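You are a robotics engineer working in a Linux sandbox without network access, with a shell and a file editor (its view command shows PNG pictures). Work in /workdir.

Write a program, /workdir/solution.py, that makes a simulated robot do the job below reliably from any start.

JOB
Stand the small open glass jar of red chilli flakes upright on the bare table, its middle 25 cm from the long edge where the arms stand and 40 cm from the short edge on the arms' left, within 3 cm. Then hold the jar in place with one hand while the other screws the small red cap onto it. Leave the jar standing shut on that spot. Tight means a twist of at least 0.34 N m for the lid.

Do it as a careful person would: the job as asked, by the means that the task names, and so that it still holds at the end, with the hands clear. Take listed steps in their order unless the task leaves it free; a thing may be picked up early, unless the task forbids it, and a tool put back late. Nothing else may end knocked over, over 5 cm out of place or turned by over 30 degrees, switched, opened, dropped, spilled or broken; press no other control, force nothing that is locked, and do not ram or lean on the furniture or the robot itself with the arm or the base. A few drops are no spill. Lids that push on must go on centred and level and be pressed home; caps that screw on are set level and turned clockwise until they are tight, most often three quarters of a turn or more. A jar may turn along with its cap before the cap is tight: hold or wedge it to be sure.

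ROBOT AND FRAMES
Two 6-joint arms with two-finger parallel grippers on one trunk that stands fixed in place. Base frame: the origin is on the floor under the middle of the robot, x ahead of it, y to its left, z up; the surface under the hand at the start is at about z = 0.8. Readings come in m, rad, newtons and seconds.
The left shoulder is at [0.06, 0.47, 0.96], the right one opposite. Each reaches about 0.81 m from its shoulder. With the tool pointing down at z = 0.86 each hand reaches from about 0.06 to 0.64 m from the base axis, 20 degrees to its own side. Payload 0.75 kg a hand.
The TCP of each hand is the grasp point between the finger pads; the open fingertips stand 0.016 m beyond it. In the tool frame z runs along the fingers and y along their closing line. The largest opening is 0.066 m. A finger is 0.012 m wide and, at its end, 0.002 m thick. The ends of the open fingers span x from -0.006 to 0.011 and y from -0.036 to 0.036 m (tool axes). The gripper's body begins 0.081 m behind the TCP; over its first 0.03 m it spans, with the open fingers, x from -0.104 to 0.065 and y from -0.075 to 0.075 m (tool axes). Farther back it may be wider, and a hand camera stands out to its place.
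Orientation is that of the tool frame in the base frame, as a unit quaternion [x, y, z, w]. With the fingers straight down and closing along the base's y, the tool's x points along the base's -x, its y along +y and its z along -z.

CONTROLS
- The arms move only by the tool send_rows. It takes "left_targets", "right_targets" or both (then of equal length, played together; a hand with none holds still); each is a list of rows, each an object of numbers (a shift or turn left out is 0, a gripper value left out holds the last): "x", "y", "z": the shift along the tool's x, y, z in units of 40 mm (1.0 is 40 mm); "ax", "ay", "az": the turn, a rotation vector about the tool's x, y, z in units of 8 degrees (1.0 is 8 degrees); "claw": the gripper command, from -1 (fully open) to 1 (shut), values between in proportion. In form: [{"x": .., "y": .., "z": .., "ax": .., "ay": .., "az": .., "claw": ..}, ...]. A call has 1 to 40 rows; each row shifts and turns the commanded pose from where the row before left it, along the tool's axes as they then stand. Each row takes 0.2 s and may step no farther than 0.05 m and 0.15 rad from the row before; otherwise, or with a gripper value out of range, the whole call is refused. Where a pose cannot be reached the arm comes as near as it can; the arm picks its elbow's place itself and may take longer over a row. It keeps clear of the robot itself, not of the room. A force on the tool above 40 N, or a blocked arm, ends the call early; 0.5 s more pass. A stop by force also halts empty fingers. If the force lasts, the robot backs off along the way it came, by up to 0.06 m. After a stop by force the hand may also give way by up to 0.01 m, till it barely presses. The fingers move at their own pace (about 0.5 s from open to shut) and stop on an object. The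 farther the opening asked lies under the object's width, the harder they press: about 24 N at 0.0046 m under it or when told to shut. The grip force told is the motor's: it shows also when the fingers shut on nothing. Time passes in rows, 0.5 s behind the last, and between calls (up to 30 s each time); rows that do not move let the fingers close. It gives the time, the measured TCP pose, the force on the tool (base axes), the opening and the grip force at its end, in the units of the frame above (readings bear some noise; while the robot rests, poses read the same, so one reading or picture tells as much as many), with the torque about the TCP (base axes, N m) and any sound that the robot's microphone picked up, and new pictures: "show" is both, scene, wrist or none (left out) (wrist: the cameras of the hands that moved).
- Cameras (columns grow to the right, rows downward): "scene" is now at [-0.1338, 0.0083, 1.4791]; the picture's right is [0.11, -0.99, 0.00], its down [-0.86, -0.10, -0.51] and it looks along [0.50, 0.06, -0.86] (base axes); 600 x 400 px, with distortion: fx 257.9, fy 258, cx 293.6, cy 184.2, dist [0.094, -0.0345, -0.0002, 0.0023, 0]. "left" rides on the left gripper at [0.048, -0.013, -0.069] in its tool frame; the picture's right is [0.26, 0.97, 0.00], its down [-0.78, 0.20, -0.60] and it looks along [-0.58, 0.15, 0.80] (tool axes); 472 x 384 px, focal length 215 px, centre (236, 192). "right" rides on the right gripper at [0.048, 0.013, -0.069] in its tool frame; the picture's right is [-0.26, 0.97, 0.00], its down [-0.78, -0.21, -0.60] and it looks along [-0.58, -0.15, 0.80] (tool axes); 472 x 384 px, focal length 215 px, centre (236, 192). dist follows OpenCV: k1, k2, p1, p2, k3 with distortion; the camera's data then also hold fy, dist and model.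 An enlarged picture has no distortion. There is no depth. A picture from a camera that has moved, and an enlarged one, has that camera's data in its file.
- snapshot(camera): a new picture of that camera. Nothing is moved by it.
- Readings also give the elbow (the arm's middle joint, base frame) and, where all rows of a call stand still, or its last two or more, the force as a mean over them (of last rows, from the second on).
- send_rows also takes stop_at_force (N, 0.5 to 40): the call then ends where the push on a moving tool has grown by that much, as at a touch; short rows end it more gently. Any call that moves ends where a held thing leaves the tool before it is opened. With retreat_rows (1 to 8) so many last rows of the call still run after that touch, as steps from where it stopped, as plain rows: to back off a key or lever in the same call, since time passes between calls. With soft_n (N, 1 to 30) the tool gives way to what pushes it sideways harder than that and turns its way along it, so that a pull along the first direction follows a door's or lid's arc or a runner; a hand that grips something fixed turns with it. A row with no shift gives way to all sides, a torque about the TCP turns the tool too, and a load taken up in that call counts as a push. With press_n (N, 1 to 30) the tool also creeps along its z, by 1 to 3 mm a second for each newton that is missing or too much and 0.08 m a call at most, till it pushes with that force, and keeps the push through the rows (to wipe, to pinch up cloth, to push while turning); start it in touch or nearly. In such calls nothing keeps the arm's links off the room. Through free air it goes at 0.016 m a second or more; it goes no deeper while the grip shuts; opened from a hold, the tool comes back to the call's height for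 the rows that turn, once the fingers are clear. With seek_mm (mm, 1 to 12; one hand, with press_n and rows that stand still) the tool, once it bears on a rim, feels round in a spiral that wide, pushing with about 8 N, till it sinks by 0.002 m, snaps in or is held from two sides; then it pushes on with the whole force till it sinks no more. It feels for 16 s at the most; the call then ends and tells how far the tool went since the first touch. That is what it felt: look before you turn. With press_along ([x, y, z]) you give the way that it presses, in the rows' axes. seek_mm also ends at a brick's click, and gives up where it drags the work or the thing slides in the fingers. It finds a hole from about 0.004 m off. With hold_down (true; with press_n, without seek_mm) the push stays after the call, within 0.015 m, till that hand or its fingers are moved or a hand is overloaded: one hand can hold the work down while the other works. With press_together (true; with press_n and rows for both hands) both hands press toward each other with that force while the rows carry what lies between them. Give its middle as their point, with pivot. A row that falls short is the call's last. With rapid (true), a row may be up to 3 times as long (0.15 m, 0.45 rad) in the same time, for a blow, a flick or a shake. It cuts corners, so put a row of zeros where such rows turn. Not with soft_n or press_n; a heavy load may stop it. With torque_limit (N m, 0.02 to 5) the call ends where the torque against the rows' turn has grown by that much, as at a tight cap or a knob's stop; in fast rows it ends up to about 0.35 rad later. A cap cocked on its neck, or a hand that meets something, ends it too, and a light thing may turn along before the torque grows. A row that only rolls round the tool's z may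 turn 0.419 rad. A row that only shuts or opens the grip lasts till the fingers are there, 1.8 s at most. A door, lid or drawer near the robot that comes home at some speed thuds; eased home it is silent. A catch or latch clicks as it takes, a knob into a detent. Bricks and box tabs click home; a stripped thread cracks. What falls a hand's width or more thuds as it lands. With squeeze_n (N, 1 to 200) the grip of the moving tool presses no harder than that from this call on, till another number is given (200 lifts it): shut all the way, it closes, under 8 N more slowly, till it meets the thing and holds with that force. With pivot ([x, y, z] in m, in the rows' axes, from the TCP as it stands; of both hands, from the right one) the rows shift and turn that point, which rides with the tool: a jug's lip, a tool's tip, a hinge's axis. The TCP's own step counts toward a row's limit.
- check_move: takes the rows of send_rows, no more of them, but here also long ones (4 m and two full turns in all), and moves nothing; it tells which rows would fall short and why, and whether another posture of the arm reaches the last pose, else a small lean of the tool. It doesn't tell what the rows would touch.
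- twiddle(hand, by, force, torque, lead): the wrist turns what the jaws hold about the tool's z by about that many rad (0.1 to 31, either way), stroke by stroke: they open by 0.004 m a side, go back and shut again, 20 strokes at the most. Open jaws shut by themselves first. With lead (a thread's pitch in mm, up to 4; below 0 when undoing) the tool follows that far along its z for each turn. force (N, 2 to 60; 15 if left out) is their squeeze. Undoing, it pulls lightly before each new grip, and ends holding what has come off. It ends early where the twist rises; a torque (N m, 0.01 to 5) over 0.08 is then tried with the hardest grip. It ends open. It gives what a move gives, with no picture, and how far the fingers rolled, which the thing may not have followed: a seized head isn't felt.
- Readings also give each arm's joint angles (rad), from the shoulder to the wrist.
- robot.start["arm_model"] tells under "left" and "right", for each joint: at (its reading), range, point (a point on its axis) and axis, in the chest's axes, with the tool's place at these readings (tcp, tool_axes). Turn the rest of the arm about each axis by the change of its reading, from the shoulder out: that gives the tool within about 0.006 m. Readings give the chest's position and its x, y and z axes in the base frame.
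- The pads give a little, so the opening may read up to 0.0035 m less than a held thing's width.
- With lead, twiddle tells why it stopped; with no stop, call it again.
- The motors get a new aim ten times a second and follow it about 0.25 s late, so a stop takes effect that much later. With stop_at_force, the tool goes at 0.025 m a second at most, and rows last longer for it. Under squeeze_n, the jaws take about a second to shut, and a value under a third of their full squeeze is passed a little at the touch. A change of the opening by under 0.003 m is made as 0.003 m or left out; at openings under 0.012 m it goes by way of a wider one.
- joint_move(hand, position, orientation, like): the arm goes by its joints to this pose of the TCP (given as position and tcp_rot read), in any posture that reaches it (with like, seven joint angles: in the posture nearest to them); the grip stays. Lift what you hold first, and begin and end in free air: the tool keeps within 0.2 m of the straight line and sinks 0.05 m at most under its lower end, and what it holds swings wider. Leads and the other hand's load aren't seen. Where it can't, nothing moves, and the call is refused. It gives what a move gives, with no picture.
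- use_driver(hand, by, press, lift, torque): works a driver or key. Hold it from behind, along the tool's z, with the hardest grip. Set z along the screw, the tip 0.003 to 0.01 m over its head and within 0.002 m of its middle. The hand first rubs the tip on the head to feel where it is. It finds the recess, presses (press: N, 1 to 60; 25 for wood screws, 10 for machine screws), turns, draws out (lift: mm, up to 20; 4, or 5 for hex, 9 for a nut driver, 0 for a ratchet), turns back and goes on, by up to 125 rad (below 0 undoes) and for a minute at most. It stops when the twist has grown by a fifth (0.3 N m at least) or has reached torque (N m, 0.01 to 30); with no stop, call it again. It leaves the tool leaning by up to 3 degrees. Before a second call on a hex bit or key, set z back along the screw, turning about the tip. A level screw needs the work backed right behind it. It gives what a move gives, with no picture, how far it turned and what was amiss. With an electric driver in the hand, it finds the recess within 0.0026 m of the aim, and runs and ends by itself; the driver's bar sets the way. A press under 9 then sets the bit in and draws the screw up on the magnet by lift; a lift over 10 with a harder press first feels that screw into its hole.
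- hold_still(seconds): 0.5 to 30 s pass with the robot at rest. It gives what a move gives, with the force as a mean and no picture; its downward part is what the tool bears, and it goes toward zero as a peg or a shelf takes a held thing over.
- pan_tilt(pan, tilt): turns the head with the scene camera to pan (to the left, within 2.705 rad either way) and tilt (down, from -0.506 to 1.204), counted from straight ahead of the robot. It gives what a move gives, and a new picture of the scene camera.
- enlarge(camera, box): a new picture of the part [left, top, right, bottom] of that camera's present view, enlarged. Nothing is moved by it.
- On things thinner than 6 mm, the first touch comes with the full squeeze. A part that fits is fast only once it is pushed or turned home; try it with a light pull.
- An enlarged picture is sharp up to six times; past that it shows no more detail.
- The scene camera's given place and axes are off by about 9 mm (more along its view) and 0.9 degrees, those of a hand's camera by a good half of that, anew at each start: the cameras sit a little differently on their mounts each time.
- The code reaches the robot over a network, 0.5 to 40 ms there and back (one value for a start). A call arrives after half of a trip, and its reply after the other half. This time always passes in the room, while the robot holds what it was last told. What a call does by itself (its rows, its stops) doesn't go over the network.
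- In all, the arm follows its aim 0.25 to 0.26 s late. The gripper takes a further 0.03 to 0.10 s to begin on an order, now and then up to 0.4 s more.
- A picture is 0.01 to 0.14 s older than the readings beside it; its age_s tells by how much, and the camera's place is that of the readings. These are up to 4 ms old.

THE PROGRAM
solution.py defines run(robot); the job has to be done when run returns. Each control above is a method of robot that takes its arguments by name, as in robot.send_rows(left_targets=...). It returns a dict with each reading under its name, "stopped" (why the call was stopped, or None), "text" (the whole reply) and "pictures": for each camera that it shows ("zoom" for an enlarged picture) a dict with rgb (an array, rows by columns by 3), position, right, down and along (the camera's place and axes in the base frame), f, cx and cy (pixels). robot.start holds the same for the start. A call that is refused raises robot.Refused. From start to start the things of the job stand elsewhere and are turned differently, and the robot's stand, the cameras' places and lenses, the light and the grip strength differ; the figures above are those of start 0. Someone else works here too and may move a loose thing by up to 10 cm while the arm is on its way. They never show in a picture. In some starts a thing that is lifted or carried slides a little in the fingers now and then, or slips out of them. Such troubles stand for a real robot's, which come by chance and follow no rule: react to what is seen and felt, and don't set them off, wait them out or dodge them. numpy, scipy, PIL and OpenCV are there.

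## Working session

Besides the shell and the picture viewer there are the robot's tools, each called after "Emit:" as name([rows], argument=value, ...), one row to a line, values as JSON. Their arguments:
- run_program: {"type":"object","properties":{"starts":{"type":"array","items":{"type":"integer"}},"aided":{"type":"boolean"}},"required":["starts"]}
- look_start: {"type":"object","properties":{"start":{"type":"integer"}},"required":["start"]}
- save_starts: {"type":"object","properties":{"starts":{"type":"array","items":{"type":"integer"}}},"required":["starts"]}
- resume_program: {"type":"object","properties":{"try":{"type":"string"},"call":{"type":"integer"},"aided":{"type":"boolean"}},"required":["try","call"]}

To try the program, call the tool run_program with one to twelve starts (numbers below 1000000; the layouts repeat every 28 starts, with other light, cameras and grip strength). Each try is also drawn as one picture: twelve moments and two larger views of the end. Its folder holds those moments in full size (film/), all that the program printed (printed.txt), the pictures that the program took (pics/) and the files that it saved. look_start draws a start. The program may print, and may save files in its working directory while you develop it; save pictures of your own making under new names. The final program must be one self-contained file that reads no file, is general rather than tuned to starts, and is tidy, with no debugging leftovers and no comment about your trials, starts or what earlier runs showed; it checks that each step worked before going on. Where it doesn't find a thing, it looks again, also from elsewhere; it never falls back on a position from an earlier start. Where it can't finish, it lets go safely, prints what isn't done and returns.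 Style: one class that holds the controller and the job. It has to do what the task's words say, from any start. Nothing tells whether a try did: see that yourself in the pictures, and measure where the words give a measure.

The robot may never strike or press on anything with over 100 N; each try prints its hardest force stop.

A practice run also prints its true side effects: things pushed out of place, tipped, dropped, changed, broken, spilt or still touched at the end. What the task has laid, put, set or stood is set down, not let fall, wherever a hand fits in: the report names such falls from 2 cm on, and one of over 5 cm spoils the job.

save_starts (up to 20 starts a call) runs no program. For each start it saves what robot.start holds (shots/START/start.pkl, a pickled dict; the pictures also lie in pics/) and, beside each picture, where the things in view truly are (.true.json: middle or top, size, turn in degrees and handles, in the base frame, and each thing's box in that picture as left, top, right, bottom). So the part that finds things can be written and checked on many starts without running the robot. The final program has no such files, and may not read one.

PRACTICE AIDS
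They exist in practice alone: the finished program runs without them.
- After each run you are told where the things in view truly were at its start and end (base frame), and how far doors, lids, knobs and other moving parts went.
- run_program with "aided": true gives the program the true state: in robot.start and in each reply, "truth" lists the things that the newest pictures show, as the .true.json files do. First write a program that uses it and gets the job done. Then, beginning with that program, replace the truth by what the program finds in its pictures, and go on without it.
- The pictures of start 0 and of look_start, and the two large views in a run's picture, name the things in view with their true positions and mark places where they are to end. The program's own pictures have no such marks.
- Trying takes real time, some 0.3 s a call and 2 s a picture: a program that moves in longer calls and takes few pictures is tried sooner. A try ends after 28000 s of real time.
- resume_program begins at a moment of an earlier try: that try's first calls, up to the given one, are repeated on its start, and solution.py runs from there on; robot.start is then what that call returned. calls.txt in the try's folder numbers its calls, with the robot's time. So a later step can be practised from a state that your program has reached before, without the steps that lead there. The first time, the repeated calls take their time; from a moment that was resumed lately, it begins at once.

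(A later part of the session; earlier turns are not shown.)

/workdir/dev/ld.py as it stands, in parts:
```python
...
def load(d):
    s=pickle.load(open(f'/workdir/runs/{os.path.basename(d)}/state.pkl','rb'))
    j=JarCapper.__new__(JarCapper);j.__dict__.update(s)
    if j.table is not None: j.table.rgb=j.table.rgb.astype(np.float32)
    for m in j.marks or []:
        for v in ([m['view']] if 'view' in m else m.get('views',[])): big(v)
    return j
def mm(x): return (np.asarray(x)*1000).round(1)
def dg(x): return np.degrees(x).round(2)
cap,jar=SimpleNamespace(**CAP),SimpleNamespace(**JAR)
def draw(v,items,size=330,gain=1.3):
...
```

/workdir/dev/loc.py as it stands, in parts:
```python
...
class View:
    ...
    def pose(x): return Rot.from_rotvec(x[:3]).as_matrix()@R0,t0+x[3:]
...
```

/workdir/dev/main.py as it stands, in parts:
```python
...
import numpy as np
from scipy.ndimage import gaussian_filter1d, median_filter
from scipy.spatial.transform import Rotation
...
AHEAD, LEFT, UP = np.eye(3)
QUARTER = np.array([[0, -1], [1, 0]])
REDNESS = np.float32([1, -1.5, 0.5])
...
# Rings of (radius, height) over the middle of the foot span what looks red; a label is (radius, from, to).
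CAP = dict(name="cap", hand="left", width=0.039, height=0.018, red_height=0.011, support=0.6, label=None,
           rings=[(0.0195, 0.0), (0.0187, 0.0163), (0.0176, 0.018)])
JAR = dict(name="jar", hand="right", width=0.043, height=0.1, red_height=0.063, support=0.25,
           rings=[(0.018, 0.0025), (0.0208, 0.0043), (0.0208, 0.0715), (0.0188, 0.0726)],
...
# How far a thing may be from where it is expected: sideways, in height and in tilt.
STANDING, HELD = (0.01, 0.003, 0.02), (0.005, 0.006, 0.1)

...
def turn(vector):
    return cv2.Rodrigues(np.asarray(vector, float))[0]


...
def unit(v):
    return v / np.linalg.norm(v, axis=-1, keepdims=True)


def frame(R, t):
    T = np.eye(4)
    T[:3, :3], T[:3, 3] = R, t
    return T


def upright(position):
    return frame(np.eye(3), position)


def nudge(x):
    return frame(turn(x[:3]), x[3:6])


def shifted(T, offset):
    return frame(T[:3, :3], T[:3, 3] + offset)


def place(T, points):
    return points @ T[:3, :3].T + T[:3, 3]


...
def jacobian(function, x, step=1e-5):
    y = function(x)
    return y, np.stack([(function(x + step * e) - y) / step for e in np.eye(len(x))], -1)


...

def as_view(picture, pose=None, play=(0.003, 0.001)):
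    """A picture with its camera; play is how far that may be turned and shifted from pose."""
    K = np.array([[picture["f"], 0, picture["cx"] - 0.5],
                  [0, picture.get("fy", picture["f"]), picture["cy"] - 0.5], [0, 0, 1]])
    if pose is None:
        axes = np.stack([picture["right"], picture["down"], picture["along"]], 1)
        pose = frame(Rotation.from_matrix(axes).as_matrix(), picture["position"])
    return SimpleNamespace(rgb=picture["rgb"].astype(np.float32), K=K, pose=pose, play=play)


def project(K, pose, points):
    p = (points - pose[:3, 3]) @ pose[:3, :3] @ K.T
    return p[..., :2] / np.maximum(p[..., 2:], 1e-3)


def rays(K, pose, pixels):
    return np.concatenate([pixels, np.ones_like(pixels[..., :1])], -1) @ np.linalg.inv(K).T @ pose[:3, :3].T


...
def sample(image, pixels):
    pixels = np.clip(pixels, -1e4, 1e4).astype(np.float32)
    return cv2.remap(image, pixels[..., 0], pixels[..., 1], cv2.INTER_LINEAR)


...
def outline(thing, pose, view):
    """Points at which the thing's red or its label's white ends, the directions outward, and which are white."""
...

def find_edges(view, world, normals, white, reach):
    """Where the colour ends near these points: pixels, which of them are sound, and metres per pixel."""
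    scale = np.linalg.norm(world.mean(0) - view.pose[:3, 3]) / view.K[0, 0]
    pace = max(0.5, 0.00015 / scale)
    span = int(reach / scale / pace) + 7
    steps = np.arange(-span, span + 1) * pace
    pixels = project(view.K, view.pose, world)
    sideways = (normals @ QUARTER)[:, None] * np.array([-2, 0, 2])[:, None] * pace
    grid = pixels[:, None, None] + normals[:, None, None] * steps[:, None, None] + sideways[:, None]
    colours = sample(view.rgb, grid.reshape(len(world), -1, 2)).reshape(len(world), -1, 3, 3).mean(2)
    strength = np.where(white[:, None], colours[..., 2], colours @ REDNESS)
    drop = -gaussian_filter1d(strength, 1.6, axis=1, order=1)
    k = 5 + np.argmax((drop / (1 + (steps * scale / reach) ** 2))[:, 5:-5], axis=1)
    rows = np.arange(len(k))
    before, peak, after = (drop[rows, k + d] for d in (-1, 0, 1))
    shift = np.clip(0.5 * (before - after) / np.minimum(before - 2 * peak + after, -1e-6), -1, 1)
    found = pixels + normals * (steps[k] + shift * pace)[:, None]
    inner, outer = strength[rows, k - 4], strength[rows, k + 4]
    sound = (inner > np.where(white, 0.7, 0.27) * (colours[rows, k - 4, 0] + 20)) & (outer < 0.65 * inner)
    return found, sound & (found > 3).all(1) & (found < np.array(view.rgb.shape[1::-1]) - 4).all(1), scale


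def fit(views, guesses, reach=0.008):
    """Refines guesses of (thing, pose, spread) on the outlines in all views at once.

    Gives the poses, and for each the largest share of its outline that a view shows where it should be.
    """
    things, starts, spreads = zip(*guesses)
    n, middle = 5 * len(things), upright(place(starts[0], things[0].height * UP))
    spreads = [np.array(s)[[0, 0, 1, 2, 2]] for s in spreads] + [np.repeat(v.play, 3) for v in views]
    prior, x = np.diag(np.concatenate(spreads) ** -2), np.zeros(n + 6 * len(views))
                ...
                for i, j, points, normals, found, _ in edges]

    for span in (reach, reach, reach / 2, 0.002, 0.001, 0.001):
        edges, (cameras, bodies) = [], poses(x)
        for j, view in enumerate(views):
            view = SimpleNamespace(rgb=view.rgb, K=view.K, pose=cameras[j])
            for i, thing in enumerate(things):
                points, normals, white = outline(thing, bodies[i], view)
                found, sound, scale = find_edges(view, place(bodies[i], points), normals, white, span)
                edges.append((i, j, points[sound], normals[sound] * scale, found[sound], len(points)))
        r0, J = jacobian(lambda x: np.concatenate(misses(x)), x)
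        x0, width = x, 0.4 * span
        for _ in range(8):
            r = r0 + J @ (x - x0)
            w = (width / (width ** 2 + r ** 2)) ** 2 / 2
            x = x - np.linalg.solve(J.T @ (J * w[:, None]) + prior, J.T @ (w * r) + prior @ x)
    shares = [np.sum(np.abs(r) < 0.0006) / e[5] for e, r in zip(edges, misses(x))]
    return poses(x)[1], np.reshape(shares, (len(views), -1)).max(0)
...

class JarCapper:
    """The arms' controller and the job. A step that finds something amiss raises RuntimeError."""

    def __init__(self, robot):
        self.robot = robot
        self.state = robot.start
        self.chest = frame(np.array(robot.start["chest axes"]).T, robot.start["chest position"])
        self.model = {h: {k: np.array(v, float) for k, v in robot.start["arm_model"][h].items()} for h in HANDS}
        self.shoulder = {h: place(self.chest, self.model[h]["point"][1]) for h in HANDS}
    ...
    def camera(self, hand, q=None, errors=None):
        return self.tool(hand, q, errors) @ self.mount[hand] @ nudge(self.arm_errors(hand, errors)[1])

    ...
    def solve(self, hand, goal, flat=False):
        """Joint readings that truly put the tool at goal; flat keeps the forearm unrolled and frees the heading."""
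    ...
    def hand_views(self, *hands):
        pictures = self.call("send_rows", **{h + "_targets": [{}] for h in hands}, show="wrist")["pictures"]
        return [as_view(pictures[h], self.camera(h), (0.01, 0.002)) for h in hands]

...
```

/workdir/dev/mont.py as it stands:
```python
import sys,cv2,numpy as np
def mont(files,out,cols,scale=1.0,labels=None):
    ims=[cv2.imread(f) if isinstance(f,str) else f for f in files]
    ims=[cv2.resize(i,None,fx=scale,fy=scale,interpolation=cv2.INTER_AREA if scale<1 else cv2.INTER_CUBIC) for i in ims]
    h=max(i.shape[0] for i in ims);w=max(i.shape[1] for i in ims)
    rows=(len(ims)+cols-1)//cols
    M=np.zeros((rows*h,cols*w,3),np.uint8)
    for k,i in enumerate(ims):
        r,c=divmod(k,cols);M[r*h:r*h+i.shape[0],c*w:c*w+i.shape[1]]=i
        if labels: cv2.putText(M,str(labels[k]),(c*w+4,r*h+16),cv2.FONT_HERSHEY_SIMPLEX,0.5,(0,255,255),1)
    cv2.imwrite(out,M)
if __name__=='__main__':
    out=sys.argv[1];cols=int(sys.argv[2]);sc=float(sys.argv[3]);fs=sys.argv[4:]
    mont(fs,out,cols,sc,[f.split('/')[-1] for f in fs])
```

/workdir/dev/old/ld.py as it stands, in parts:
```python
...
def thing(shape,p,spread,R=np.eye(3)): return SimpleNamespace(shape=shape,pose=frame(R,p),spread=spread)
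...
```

View /workdir/dev/o.png

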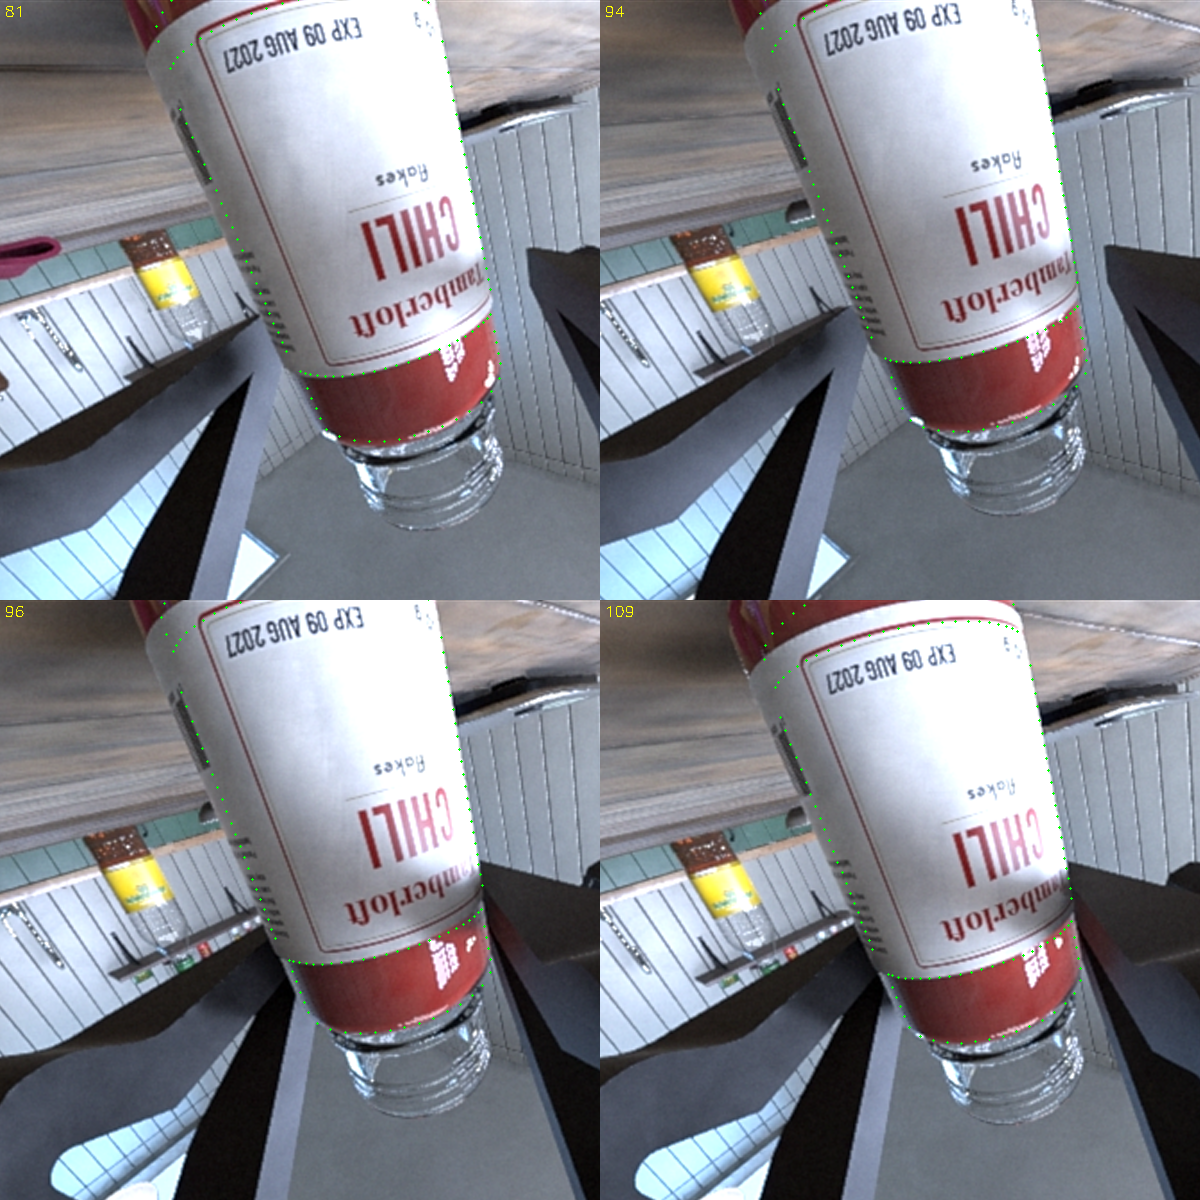

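```bash
cd /workdir/dev; python3 - <<'E'
s=open('main.py').read()
a=s.index('def find_edges');b=s.index('def fit(')
s=s[:a]+'''def find_edges(view, world, normals, white, reach, detail):
    """Where the colour ends near these points, print finer than detail aside: pixels, which are sound, their size."""
    size = np.linalg.norm(world - view.pose[:3, 3], axis=1) / view.K[0, 0]
    pace = max(0.5 * size.mean(), 0.00015)
    span = int((reach + detail) / pace) + 7
    steps = np.arange(-span, span + 1) * pace
    pixels, outward = project(view.K, view.pose, world), normals / size[:, None]
    sideways = (outward @ QUARTER)[:, None] * np.array([-2, 0, 2])[:, None] * pace
    grid = pixels[:, None, None] + outward[:, None, None] * steps[:, None, None] + sideways[:, None]
    colours = sample(view.rgb, grid.reshape(len(world), -1, 2)).reshape(len(world), -1, 3, 3).mean(2)
    window = (1, 2 * int(detail / pace / 2) + 1)
    strength = np.where(white[:, None], grey_closing(colours[..., 2], window), grey_opening(colours @ REDNESS, window))
    drop = -gaussian_filter1d(strength, 1.6, axis=1, order=1)
    k = 5 + np.argmax((drop / (1 + (steps / reach) ** 2))[:, 5:-5], axis=1)
    rows = np.arange(len(k))
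    before, peak, after = (drop[rows, k + d] for d in (-1, 0, 1))
    shift = np.clip(0.5 * (before - after) / np.minimum(before - 2 * peak + after, -1e-6), -1, 1)
    found = pixels + outward * (steps[k] + shift * pace)[:, None]
    inner, outer = strength[rows, k - 4], strength[rows, k + 4]
    sound = (inner > np.where(white, 0.7, 0.27) * (colours[rows, k - 4, 0] + 20)) & (outer < 0.65 * inner)
    return found, sound & (found > 3).all(1) & (found < np.array(view.rgb.shape[1::-1]) - 4).all(1), size


'''+s[b:]
s=s.replace('''                found, sound, scale = find_edges(view, place(bodies[i], points), normals, white, span)
                edges.append((i, j, points[sound], normals[sound] * scale, found[sound], len(points)))''','''                found, sound, size = find_edges(view, place(bodies[i], points), normals, white, span, thing.detail)
                edges.append((i, j, points[sound], (normals * size[:, None])[sound], found[sound], len(points)))''')
s=s.replace("support=0.6, label=None,","support=0.6, label=None, detail=0.0,").replace("support=0.25,","support=0.25, detail=0.002,")
s=s.replace("import gaussian_filter1d, median_filter","import gaussian_filter1d, grey_closing, grey_opening, median_filter")
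open('main.py','w').write(s)
E
cat > t.py <<'E'
from ld import *
ims=[];lab=[]
for d in ['020_start1','020_start2']:
    j=load(d)
    for m in j.marks:
        if m['tag']!='locate' or m['name']!='jar' or m['pose'] is None: continue
        v=m['view']
        T=m['tool']['right'];z=T[:3,2];h=unit(z*[1,1,0]);y=np.cross(UP,h);o=[]
        tr=m['truth']['spice jar']
        if tr['tilt']>1: continue
        for det in (0,0.001,0.002,0.003):
            jar.detail=det
            p=m['starts'][0]
            for k in range(2): (p,),(sh,)=fit([v],[(jar,p,HELD)])
            o.append('| %.2f %4.1f %4.1f %s'%(sh,dg(p[:3,2]@h),dg(p[:3,2]@y),mm(place(p,0.05*UP)-tr['centre']).round().astype(int)))
        print(d[-1:],m['call'],'p%.0f'%-np.degrees(np.arcsin(z[2])),*o)
E
python3 t.py
```

```text
1 28 p89 | 0.62  0.2 -0.5 [-2 -3  2] | 0.57  0.2 -0.6 [ 0 -4  0] | 0.33  0.3 -0.8 [-2 -3  3] | 0.32  0.4 -1.2 [-2 -3  3]
1 44 p89 | 0.65  0.0 -0.7 [-2 -4  1] | 0.57 -0.0 -0.8 [-2 -4  1] | 0.35 -0.1 -0.8 [-3 -3  4] | 0.33 -0.1 -1.6 [-4 -3  4]
1 46 p60 | 0.39  1.1 -0.2 [-2 -6  2] | 0.39  1.1 -0.2 [-2 -6  2] | 0.39  0.4 -0.1 [-3 -6  3] | 0.38  0.1 -0.1 [-3 -6  3]
1 49 p60 | 0.53  0.5 -0.1 [-2 -6  2] | 0.53  0.5 -0.0 [-2 -6  2] | 0.41  0.3 -0.1 [-2 -6  2] | 0.36  0.1 -0.0 [-2 -6  2]
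1 51 p60 | 0.31  2.8 -0.7 [-1 -5  0] | 0.31  2.8 -0.8 [-1 -5  0] | 0.34  3.1 -0.6 [-1 -5  0] | 0.34  3.1 -0.6 [-1 -5  0]
1 53 p60 | 0.42  2.9 -0.5 [ 0 -5  0] | 0.40  2.9 -0.6 [ 0 -5  0] | 0.40  2.9 -0.5 [ 0 -5  0] | 0.40  2.8 -0.4 [ 0 -5  0]
1 67 p12 | 0.29 -0.5 -0.1 [-1 -7  1] | 0.29 -0.5 -0.1 [-1 -7  1] | 0.29 -0.7 -0.1 [-1 -7  2] | 0.26 -0.8 -0.1 [-1 -7  2]
1 71 p12 | 0.37 -0.5  0.0 [ 0 -6  2] | 0.37 -0.6 -0.0 [ 0 -6  2] | 0.34 -0.7  0.1 [-1 -6  2] | 0.32 -0.7 -0.0 [ 0 -6  2]
1 73 p11 | 0.38 -0.8 -0.2 [ 0 -6  2] | 0.40 -0.9 -0.2 [ 0 -6  2] | 0.38 -0.9 -0.2 [ 0 -6  2] | 0.34 -0.9 -0.3 [ 0 -6  2]
1 78 p12 | 0.44  0.3 -0.3 [-1 -5  2] | 0.44  0.3 -0.3 [-1 -5  2] | 0.37 -0.1 -0.5 [-1 -5  2] | 0.35 -0.1 -0.5 [-1 -5  2]
1 82 p12 | 0.32 -0.9 -0.0 [ 0 -6  2] | 0.32 -0.9 -0.0 [ 0 -6  2] | 0.29 -1.2 -0.1 [-1 -6  2] | 0.28 -1.1 -0.1 [-1 -6  2]
1 86 p12 | 0.52 -0.1  0.0 [ 0 -5  2] | 0.48 -0.3 -0.0 [ 0 -5  2] | 0.45 -0.9 -0.1 [ 0 -5  2] | 0.42 -1.1 -0.1 [ 0 -5  2]
1 88 p12 | 0.52 -0.1 -0.3 [ 0 -6  2] | 0.52 -0.2 -0.3 [ 0 -6  2] | 0.47 -0.8 -0.3 [ 0 -6  2] | 0.45 -0.9 -0.3 [ 0 -6  2]
2 28 p89 | 0.64  0.2 -0.7 [ 8 -1 -1] | 0.62  0.2 -0.7 [ 8 -1  0] | 0.40  0.0 -0.5 [ 8 -1  0] | 0.35  0.1  0.3 [ 9 -1  0]
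2 50 p89 | 0.65 -0.2 -0.7 [ 8 -2  0] | 0.63 -0.2 -0.7 [ 8 -2  0] | 0.41 -0.2 -0.5 [ 7 -1  1] | 0.36  0.2  0.2 [ 8 -2  0]
2 52 p60 | 0.31  0.2 -0.6 [ 8 -1 -1] | 0.31  0.2 -0.6 [ 8 -1 -1] | 0.32  0.3 -0.6 [ 8 -1 -1] | 0.32  0.2 -0.5 [ 8 -1 -1]
2 54 p59 | 0.48  0.9 -0.1 [ 7 -1  0] | 0.44  1.0 -0.2 [ 7 -1  0] | 0.38  0.7 -0.1 [ 7 -1  0] | 0.35 -0.9  0.0 [ 7 -1  1]
2 57 p60 | 0.39  2.8 -1.8 [ 9  1 -3] | 0.34  3.0  0.4 [10  0 -3] | 0.34  4.6 -1.0 [ 6 -1 -2] | 0.34  4.5 -1.0 [ 6  0 -2]
2 59 p60 | 0.41  2.9 -0.0 [10  0 -3] | 0.37  2.9  0.0 [10  0 -3] | 0.41  4.1 -0.5 [ 7  0 -2] | 0.40  4.0 -0.4 [ 8  0 -2]
2 78 p12 | 0.37 -2.3 -0.3 [6 3 3] | 0.37 -2.2 -0.3 [6 3 3] | 0.35 -2.5 -0.4 [6 3 3] | 0.27 -1.3 -0.5 [ 4 -1  1]
2 81 p12 | 0.38 -2.7 -0.5 [5 2 3] | 0.38 -2.8 -0.5 [5 2 3] | 0.35 -0.8 -0.4 [4 0 1] | 0.33 -0.9 -0.4 [4 0 1]
2 83 p12 | 0.41 -2.9 -1.0 [5 2 3] | 0.40 -1.0 -1.1 [4 0 1] | 0.40 -1.1 -1.1 [4 0 1] | 0.36 -1.1 -1.1 [4 0 1]
2 88 p13 | 0.41  0.5 -0.1 [5 0 2] | 0.41  0.4 -0.1 [5 0 2] | 0.39  0.3 -0.1 [5 0 2] | 0.38  0.4 -0.1 [5 0 2]
2 92 p12 | 0.37 -1.7 -0.2 [6 3 2] | 0.36 -1.8 -0.2 [6 3 2] | 0.29  1.2 -0.1 [5 2 1] | 0.26  2.1 -0.2 [5 1 1]
2 94 p12 | 0.38 -3.7 -0.6 [5 2 3] | 0.37 -3.8 -0.5 [5 2 3] | 0.35 -1.0 -0.3 [4 1 2] | 0.33 -1.1 -0.3 [4 1 2]
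2 96 p11 | 0.39 -3.4 -1.5 [5 2 3] | 0.38 -3.4 -1.5 [5 2 3] | 0.35 -1.2 -1.4 [4 0 2] | 0.34 -1.2 -1.3 [4 0 2]
2 105 p12 | 0.31 -2.0 -0.3 [6 3 2] | 0.30 -2.0 -0.4 [6 3 2] | 0.29 -1.4 -0.2 [6 3 2] | 0.25  0.7 -0.3 [5 1 1]
2 107 p12 | 0.42 -3.0 -0.4 [5 2 3] | 0.35 -3.2 -0.3 [5 2 3] | 0.36 -0.0 -0.2 [4 1 1] | 0.35 -0.4 -0.3 [4 1 1]
2 109 p12 | 0.43 -2.8 -0.8 [5 2 3] | 0.39 -3.0 -0.8 [5 2 3] | 0.43 -0.5 -0.7 [4 0 1] | 0.40 -0.7 -0.7 [4 0 1]
2 118 p12 | 0.35 -1.5 -0.3 [6 2 2] | 0.36 -1.5 -0.3 [6 2 2] | 0.30 -1.6 -0.5 [ 4 -1  2] | 0.30 -2.2 -0.4 [ 4 -1  2]
2 122 p12 | 0.42 -3.0 -0.4 [5 2 4] | 0.40 -3.1 -0.4 [5 2 4] | 0.37 -0.8 -0.2 [4 0 2] | 0.33 -1.1 -0.2 [4 0 2]
2 124 p12 | 0.46 -2.8 -0.8 [6 2 3] | 0.41 -2.9 -0.7 [6 2 3] | 0.41 -0.7 -0.5 [4 0 1] | 0.36 -0.9 -0.6 [4 0 1]
```

```bash
cd /workdir/dev; python3 - <<'E'
s=open('main.py').read()
s=s.replace('''    window = (1, 2 * int(detail / pace / 2) + 1)
    strength = np.where(white[:, None], grey_closing(colours[..., 2], window), grey_opening(colours @ REDNESS, window))
''','''    half = int(detail / pace / 2)
    strength = np.where(white[:, None], grey_closing(colours[..., 2], (1, 2 * half + 1)),
                        grey_opening(colours @ REDNESS, (1, half // 3 * 2 + 1)))
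''')
open('main.py','w').write(s)
E
sed -i 's/for det in (0,0.001,0.002,0.003)/for det in (0.002,0.003)/' t.py; cat >> t.py <<'E'
        if m['call'] in (51,57,59,63) : ims.append(draw(v,[(jar,p)],600,2));lab.append(m['call'])
mont(ims,'o.png',2,1,lab)
E
python3 t.py
```

```text
1 28 p89 | 0.62  0.2 -0.5 [-1 -4  1] | 0.57  0.2 -0.6 [ 0 -4  0]
1 44 p89 | 0.63  0.0 -0.7 [-2 -4  2] | 0.59 -0.1 -0.7 [-2 -4  1]
1 46 p60 | 0.38  0.9 -0.2 [-3 -6  2] | 0.38  0.9 -0.2 [-3 -6  2]
1 49 p60 | 0.54  0.5 -0.0 [-2 -6  2] | 0.53  0.5 -0.0 [-2 -6  2]
1 51 p60 | 0.31  2.8 -0.7 [-1 -5  0] | 0.30  2.7 -0.7 [-1 -5  0]
1 53 p60 | 0.40  2.9 -0.5 [ 0 -5  0] | 0.40  2.9 -0.5 [ 0 -5  0]
1 67 p12 | 0.29 -0.5 -0.1 [-1 -7  2] | 0.29 -0.5 -0.1 [-1 -7  1]
1 71 p12 | 0.38 -1.0 -0.1 [ 1 -4  3] | 0.37 -0.6 -0.0 [ 0 -6  2]
1 73 p11 | 0.40 -0.9 -0.2 [ 0 -6  2] | 0.41 -0.9 -0.2 [ 0 -6  2]
1 78 p12 | 0.39  0.2 -0.4 [-1 -5  2] | 0.38  0.2 -0.4 [-1 -5  2]
1 82 p12 | 0.29 -1.0 -0.1 [-1 -6  2] | 0.29 -1.1 -0.1 [-1 -6  2]
1 86 p12 | 0.52 -0.3  0.1 [ 0 -5  2] | 0.49 -0.4 -0.0 [ 0 -5  2]
1 88 p12 | 0.51 -0.3 -0.4 [ 0 -6  2] | 0.49 -0.4 -0.4 [ 0 -6  2]
2 28 p89 | 0.60  0.1 -0.7 [ 8 -1 -1] | 0.60  0.1 -0.7 [ 8 -1 -1]
2 50 p89 | 0.61 -0.3 -0.7 [ 8 -2  0] | 0.60 -0.3 -0.7 [ 8 -2  0]
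2 52 p60 | 0.32  0.3 -0.6 [ 8 -1 -1] | 0.32  0.1 -0.5 [ 8 -1 -1]
2 54 p59 | 0.49  1.0 -0.1 [ 7 -1  0] | 0.44  0.9 -0.3 [ 7 -1  0]
2 57 p60 | 0.35  3.0  0.3 [10  0 -3] | 0.35  3.0  0.3 [10  0 -3]
2 59 p60 | 0.38  2.9 -0.0 [10  0 -3] | 0.37  3.0  0.0 [10  0 -3]
2 78 p12 | 0.35 -2.4 -0.3 [6 3 3] | 0.34 -0.3 -0.2 [5 2 2]
2 81 p12 | 0.34 -3.0 -0.6 [5 2 3] | 0.38 -0.4 -0.4 [6 3 2]
2 83 p12 | 0.36 -3.4 -1.1 [5 1 3] | 0.40 -0.9 -1.1 [4 0 1]
2 88 p13 | 0.41  0.6 -0.1 [5 0 2] | 0.40  0.5 -0.1 [5 0 2]
2 92 p12 | 0.31  0.9 -0.1 [5 3 1] | 0.29 -0.7 -0.3 [4 0 1]
2 94 p12 | 0.36 -0.7 -0.3 [4 1 2] | 0.35 -0.8 -0.3 [4 1 2]
2 96 p11 | 0.38 -0.9 -1.4 [4 1 2] | 0.38 -1.0 -1.4 [4 1 2]
2 105 p12 | 0.28 -1.0 -0.4 [4 0 1] | 0.28 -1.2 -0.4 [4 0 1]
2 107 p12 | 0.40  0.1 -0.4 [6 3 3] | 0.39  0.1 -0.3 [4 1 1]
2 109 p12 | 0.40 -3.2 -0.8 [5 2 3] | 0.47 -0.3 -0.7 [4 0 1]
2 118 p12 | 0.29 -1.0 -0.5 [ 4 -1  1] | 0.29 -0.9 -0.5 [ 4 -1  1]
2 122 p12 | 0.38 -3.5 -0.4 [5 2 4] | 0.35 -3.4 -0.4 [5 1 4]
2 124 p12 | 0.41 -3.3 -0.8 [6 2 3] | 0.38 -3.6 -0.7 [6 2 3]
```

View /workdir/dev/o.png

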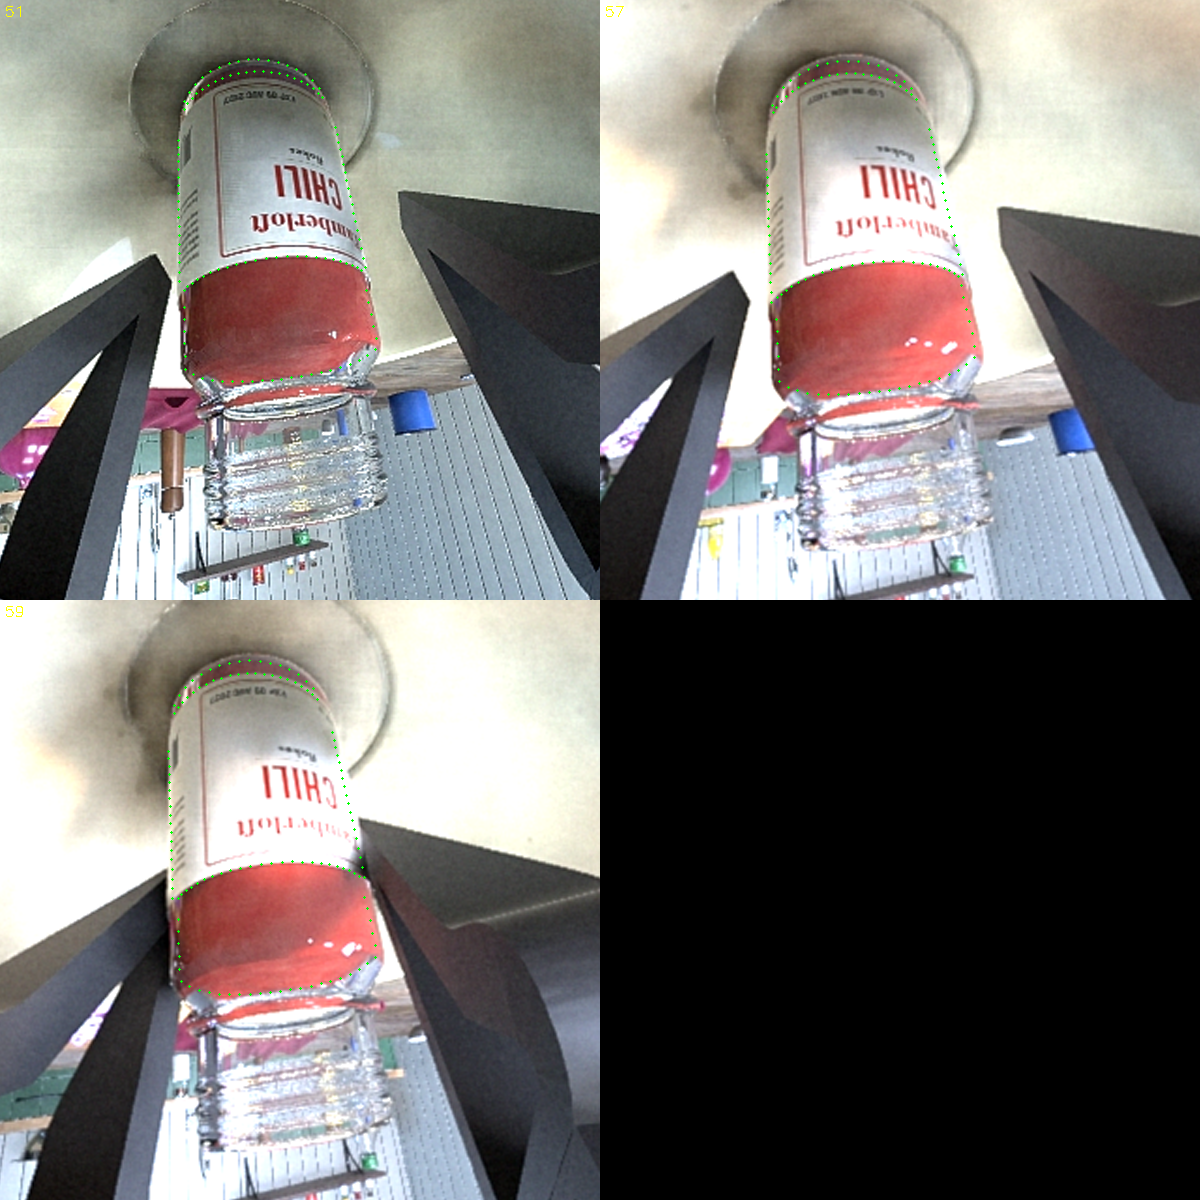

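```bash
cd /workdir/dev; cp main.py old/main_a.py; python3 - <<'E'
s=open('main.py').read()
def rep(a,b,n=1):
    global s
    assert s.count(a)>=1,a
    s=s.replace(a,b)
def block(a,b,new):
    global s
    i=s.index(a);j=s.index(b,i);s=s[:i]+new+s[j:]
rep('''def as_view(picture, pose=None, play=(0.003, 0.001)):
    """A picture with its camera; play is how far that may be turned and shifted from pose."""
''','''def as_view(picture, pose=None):
    """A picture with its camera, which stands at pose if that is known better than it is read."""
''')
rep("K=K, pose=pose, play=play)","K=K, pose=pose)")
rep("self.camera(h), (0.01, 0.002))","self.camera(h))")
rep("support=0.25, detail=0.002,","support=0.25, detail=0.003,")
rep("support=0.6, label=None","support=0.5, label=None")
rep("STANDING, HELD = (0.01, 0.003, 0.02), (0.005, 0.006, 0.1)","STANDING, SLID, LOOSE = (0.01, 0.003, 0.002), (0.005, 0.006, 0.002), (0.005, 0.006, 0.1)")
block('def fit(','class JarCapper','''def fit(views, guesses, plays=((1e-4, 1e-4),)):
    """Refines guesses of (thing, pose, spread) on the outlines in all views at once.

    Each view's play is how far its camera may be turned about the first thing's top, and shifted.
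    Gives the poses, and for each the largest share of its outline that a view shows where it should be.
    """
    things, starts, spreads = zip(*guesses)
    n, middle = 5 * len(things), upright(place(starts[0], things[0].height * UP))
    spreads = [np.array(s)[[0, 0, 1, 2, 2]] for s in spreads] + [np.repeat(play, 3) for play in plays]
    prior, x = np.diag(np.concatenate(spreads) ** -2), np.zeros(n + 6 * len(views))

    def poses(x):
        cameras = [middle @ nudge(d) @ np.linalg.inv(middle) @ v.pose for v, d in zip(views, x[n:].reshape(-1, 6))]
        return cameras, [frame(T[:3, :3] @ turn([d[3], d[4], 0]), T[:3, 3] + d[:3])
                         for T, d in zip(starts, x[:n].reshape(-1, 5))]

    def misses(x):
        cameras, bodies = poses(x)
        return [((project(views[j].K, cameras[j], place(bodies[i], points)) - found) * normals).sum(1)
                for i, j, points, normals, found, _ in edges]

    for reach in (0.008, 0.008, 0.008, 0.004, 0.004, 0.002, 0.001, 0.001):
        edges, (cameras, bodies) = [], poses(x)
        for j, view in enumerate(views):
            view = SimpleNamespace(rgb=view.rgb, K=view.K, pose=cameras[j])
            for i, thing in enumerate(things):
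                points, normals, white = outline(thing, bodies[i], view)
                world = place(bodies[i], points)
                found, sound, size = find_edges(view, world, normals, white, reach, thing.detail)
                shown = max(in_picture(view, project(view.K, view.pose, world)).sum(), 0.6 * len(points))
                edges.append((i, j, points[sound], (normals * size[:, None])[sound], found[sound], shown))
        r0, J = jacobian(lambda x: np.concatenate(misses(x)), x)
        x0, width = x, 0.4 * reach
        for _ in range(8):
            r = r0 + J @ (x - x0)
            w = (width / (width ** 2 + r ** 2)) ** 2 / 6
            x = x - np.linalg.solve(J.T @ (J * w[:, None]) + prior, J.T @ (w * r) + prior @ x)
    shares = [np.sum(np.abs(r) < 0.0007) / e[5] for e, r in zip(edges, misses(x))]
    return poses(x)[1], np.reshape(shares, (len(views), -1)).max(0)


def locate(view, thing, starts, spread):
    """The pose, refined from the best of these starts, at which a view shows the thing; None if it doesn't."""
    best, found = thing.support, None
    for start in starts:
        (pose,), (share,) = fit([view], [(thing, start, spread)])
        if share > best:
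            best, found = share, pose
    return found


''')
rep('''    return found, sound & (found > 3).all(1) & (found < np.array(view.rgb.shape[1::-1]) - 4).all(1), size
''','''    return found, sound & in_picture(view, found), size
''')
rep('''def rays(K''','''def in_picture(view, pixels):
    return ((pixels > 3) & (pixels < np.array(view.rgb.shape[1::-1]) - 4)).all(-1)


def rays(K''')
open('main.py','w').write(s)
E
cat > t.py <<'E'
from ld import *
for d in ['020_start1','020_start2']:
    j=load(d)
    for m in j.marks:
        if m['tag']=='gauge':
            tj,tl=m['truth']['spice jar'],m['truth']['lid'];o=[]
            for ts in (0.002,0.005,0.02):
                (a,b),sh=fit(m['views'],[(jar,upright(m['jar'][:3,3]),(0.005,0.003,ts)),(cap,m['cap'],LOOSE)],[(0.01,1e-4),(0.015,0.004),(0.003,0.004)])
                o.append('| %s %s %s'%(mm(place(b,0.009*UP)-place(a,0.05*UP)-(np.array(tl['centre'])-tj['centre'])),dg(a[:2,2]).round(1),sh.round(2)))
            print(d[-1],m['call'],*o)
        if m['tag']!='locate' or m['name']!='jar' or m['pose'] is None: continue
        v=m['view']
        T=m['tool']['right'];z=T[:3,2];h=unit(z*[1,1,0]);y=np.cross(UP,h);o=[]
        tr=m['truth']['spice jar']
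        if tr['tilt']>1: continue
        for dz in (0,0.008,0.016,-0.016):
            p=upright(m['pose'][:3,3]+dz*UP)
            (p,),(sh,)=fit([v],[(jar,p,STANDING)])
            o.append('| %.2f %4.1f %s'%(sh,dg(p[:3,2]@h),mm(place(p,0.05*UP)-tr['centre']).round().astype(int)))
        print(d[-1:],m['call'],'p%.0f'%-np.degrees(np.arcsin(z[2])),*o)
E
python3 t.py
```

```text
1 28 p89 | 0.57  0.0 [ 0 -4  0] | 0.54  0.0 [-5 -2  6] | 0.52  0.0 [-10  -1  13] | 0.36 -0.0 [ 11  -8 -16]
1 44 p89 | 0.59 -0.0 [-2 -4  1] | 0.57  0.0 [-7 -2  8] | 0.51  0.0 [-11  -1  14] | 0.43  0.0 [ 10  -7 -14]
1 46 p60 | 0.41  0.0 [-2 -6  3] | 0.37 -0.0 [-5 -8  8] | 0.11  0.0 [-2 -5 18] | 0.20  0.0 [ -3  -6 -14]
1 49 p60 | 0.49  0.0 [-3 -6  3] | 0.37 -0.0 [-5 -8  8] | 0.15 -0.0 [-4 -7 16] | 0.29  0.0 [  4   0 -12]
1 51 p60 | 0.32  0.0 [ 4 -5 -2] | 0.25 -0.0 [ -7 -10   5] | 0.04  0.0 [ 1 -8 16] | 0.06 -0.0 [ -2  -6 -16]
1 53 p60 | 0.32  0.0 [-1 -6  1] | 0.19 -0.0 [-2 -7  4] | 0.11  0.0 [-1 -6 15] | 0.08 -0.0 [ -1  -6 -16]
1 67 p12 | 0.48 -0.0 [-1 -8  1] | 0.27  0.0 [3 2 8] | 0.13  0.0 [-1 -7 17] | 0.11 -0.0 [ -2  -8 -16]
1 71 p12 | 0.40 -0.0 [ 1 -3  3] | 0.21  0.0 [ 6  8 10] | 0.10  0.0 [ 2  0 19] | 0.19  0.0 [  1  -2 -13]
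1 73 p11 | 0.55 -0.0 [ 0 -6  2] | 0.28  0.0 [3 2 7] | 0.18  0.0 [ 0 -5 18] | 0.17  0.0 [  0  -5 -14]
1 78 p12 | 0.55  0.0 [-1 -5  2] | 0.32 -0.0 [4 3 6] | 0.18  0.0 [ 0 -5 18] | 0.17  0.0 [ -1  -5 -14]
1 82 p12 | 0.49 -0.0 [-1 -6  1] | 0.23  0.0 [4 2 8] | 0.11  0.0 [ 0 -5 18] | 0.12 -0.0 [  0  -5 -14]
1 86 p12 | 0.55 -0.0 [ 0 -5  2] | 0.23  0.0 [4 3 7] | 0.07 -0.0 [-2 -9 18] | 0.18  0.0 [  0  -5 -14]
1 88 p12 | 0.57 -0.0 [ 0 -6  2] | 0.26 -0.0 [4 3 7] | 0.19  0.0 [ 0 -6 18] | 0.17 -0.0 [  0  -6 -14]
1 94 | [ 1.2 -0.7 -0.8] [0. 0.] [0.54 0.96] | [ 1.2 -0.7 -0.8] [0. 0.] [0.54 0.96] | [ 1.2 -0.7 -0.8] [0.3 0.1] [0.54 0.96]
1 98 | [ 0.8 -0.5 -0.4] [ 0. -0.] [0.55 0.98] | [ 0.8 -0.5 -0.4] [ 0. -0.] [0.55 1.  ] | [ 0.8 -0.5 -0.4] [0.3 0.1] [0.56 0.98]
1 101 | [ 0.8 -0.8 -0.9] [0. 0.] [0.54 0.98] | [ 0.8 -0.7 -0.9] [0. 0.] [0.56 0.98] | [ 0.7 -0.7 -0.9] [0.2 0.2] [0.57 0.98]
1 104 | [ 0.9  0.1 -0.3] [0. 0.] [0.53 1.  ] | [ 0.9  0.1 -0.3] [0. 0.] [0.53 0.99] | [ 0.9  0.1 -0.3] [0.2 0.1] [0.53 0.98]
1 107 | [ 0.6  0.  -0.3] [0. 0.] [0.55 1.  ] | [ 0.5  0.  -0.3] [0. 0.] [0.55 1.  ] | [ 0.5 -0.  -0.3] [0.2 0.2] [0.56 1.  ]
1 110 | [ 0.8  0.1 -0.2] [0. 0.] [0.57 1.  ] | [ 0.8  0.1 -0.2] [0. 0.] [0.57 0.97] | [ 0.6 -0.  -0.3] [0.5 0.2] [0.56 0.99]
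1 114 | [ 0.  -0.9 -0.8] [ 0. -0.] [0.55 1.  ] | [ 0.  -0.9 -0.8] [ 0.1 -0.1] [0.55 1.  ] | [-0.  -0.8 -0.9] [ 0.4 -0.4] [0.55 1.  ]
2 28 p89 | 0.60 -0.0 [ 7 -1  0] | 0.58  0.0 [3 1 7] | 0.53  0.0 [-2  4 13] | 0.43  0.0 [ 19  -6 -15]
2 50 p89 | 0.62 -0.0 [ 7 -1  1] | 0.60  0.0 [2 1 7] | 0.50  0.0 [-3  3 14] | 0.40 -0.0 [ 19  -6 -15]
2 52 p60 | 0.33  0.0 [ 7 -1  0] | 0.26 -0.0 [ 3 -4  6] | 0.13  0.0 [ 8  0 16] | 0.20  0.0 [  8  -1 -16]
2 54 p59 | 0.40  0.0 [ 6 -2  1] | 0.38 -0.0 [ 4 -4  5] | 0.10  0.0 [ 8  0 16] | 0.29  0.0 [ 14   4 -15]
2 57 p60 | 0.28  0.0 [ 9  1 -2] | 0.27 -0.0 [ 3 -2  2] | 0.05 -0.0 [11 -5 14] | 0.04 -0.0 [  3  -2 -18]
2 59 p60 | 0.37  0.0 [12 -1 -4] | 0.29 -0.0 [ 5 -2  2] | 0.14  0.0 [ 6 -2 12] | 0.10 -0.0 [  7  -1 -19]
2 78 p12 | 0.54 -0.0 [5 2 2] | 0.25  0.0 [10 11  9] | 0.17 -0.0 [ 8  7 17] | 0.12  0.0 [  6   4 -14]
2 81 p12 | 0.53 -0.0 [4 0 1] | 0.20  0.0 [10 11  9] | 0.07  0.0 [ 7  5 18] | 0.18  0.0 [  6   3 -14]
2 83 p12 | 0.57 -0.0 [4 0 1] | 0.27  0.0 [8 6 6] | 0.15  0.0 [ 4  0 17] | 0.16  0.0 [  4   1 -15]
2 88 p13 | 0.57  0.0 [5 0 2] | 0.30 -0.0 [8 5 6] | 0.20  0.0 [ 5  0 18] | 0.16 -0.0 [  4  -1 -14]
2 92 p12 | 0.54 -0.0 [6 3 2] | 0.27  0.0 [10 10  8] | 0.16  0.0 [ 9  8 17] | 0.12  0.0 [  6   4 -14]
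2 94 p12 | 0.53 -0.0 [4 1 2] | 0.21  0.0 [10 12  9] | 0.07  0.0 [ 6  4 19] | 0.17  0.0 [  6   4 -13]
2 96 p11 | 0.53 -0.0 [4 1 2] | 0.21  0.0 [11 13 10] | 0.15 -0.0 [ 4  0 20] | 0.18  0.0 [  6   5 -13]
2 105 p12 | 0.47 -0.0 [5 1 1] | 0.28  0.0 [10 10  8] | 0.13  0.0 [ 6  4 18] | 0.11  0.0 [  6   4 -14]
2 107 p12 | 0.40  0.0 [6 3 3] | 0.30 -0.0 [8 8 6] | 0.05  0.0 [ 6  4 19] | 0.19  0.0 [  6   4 -13]
2 109 p12 | 0.39 -0.0 [6 3 3] | 0.27 -0.0 [7 6 7] | 0.21  0.0 [ 4  0 19] | 0.20  0.0 [  6   4 -13]
2 118 p12 | 0.53 -0.0 [4 0 2] | 0.27  0.0 [10  9  9] | 0.15  0.0 [ 8  6 17] | 0.12  0.0 [  6   2 -13]
2 122 p12 | 0.45 -0.0 [6 2 3] | 0.29 -0.0 [9 7 6] | 0.05  0.0 [ 6  3 19] | 0.19  0.0 [  6   3 -13]
2 124 p12 | 0.46  0.0 [6 3 3] | 0.21  0.0 [12 12 10] | 0.21  0.0 [ 4  0 19] | 0.20  0.0 [  7   4 -13]
2 130 | [ 0.1 -0.4 -0.8] [ 0. -0.] [0.59 0.99] | [ 0.1 -0.4 -0.8] [ 0. -0.] [0.59 0.99] | [ 0.1 -0.4 -0.8] [0.3 0.1] [0.6  0.99]
2 137 | [ 0.  -0.4 -1. ] [ 0. -0.] [0.36 0.98] | [ 0.2 -0.1 -1.1] [ 0. -0.] [0.59 1.  ] | [ 0.1 -0.1 -1.1] [0.4 0. ] [0.59 1.  ]
2 140 | [-0.3 -1.2 -0.8] [ 0. -0.] [0.44 1.  ] | [-0.3 -1.2 -0.8] [ 0. -0.] [0.44 1.  ] | [ 0.  -1.  -1.2] [0.3 0. ] [0.63 1.  ]
2 143 | [-0.7 -0.4 -0.7] [ 0. -0.] [0.36 0.99] | [-0.7 -0.4 -0.7] [ 0.1 -0. ] [0.35 0.99] | [-1.2 -1.3 -1.2] [ 0.4 -0.5] [0.45 0.99]
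2 146 | [-0.   0.7 -0.6] [ 0. -0.] [0.6 1. ] | [-0.   0.7 -0.6] [ 0. -0.] [0.6 1. ] | [-0.1  0.6 -0.6] [ 0.4 -0. ] [0.64 1.  ]
2 149 | [-0.4  0.8 -0.7] [ 0. -0.] [0.6  0.99] | [-0.6  0.6 -0.6] [ 0.1 -0. ] [0.38 0.98] | [-1.4 -0.6 -1.3] [ 0.3 -0.6] [0.48 0.99]
2 152 | [-0.3  0.2 -0.7] [ 0. -0.] [0.43 0.99] | [-0.1  0.4 -1. ] [ 0.1 -0. ] [0.57 0.99] | [-0.1  0.3 -1. ] [0.4 0.1] [0.6  0.99]
2 156 | [ 0.8  0.1 -1.1] [0. 0.] [0.58 1.  ] | [ 0.9  0.1 -1.2] [0. 0.] [0.59 1.  ] | [ 0.9  0.1 -1.2] [0.2 0.2] [0.59 1.  ]
```

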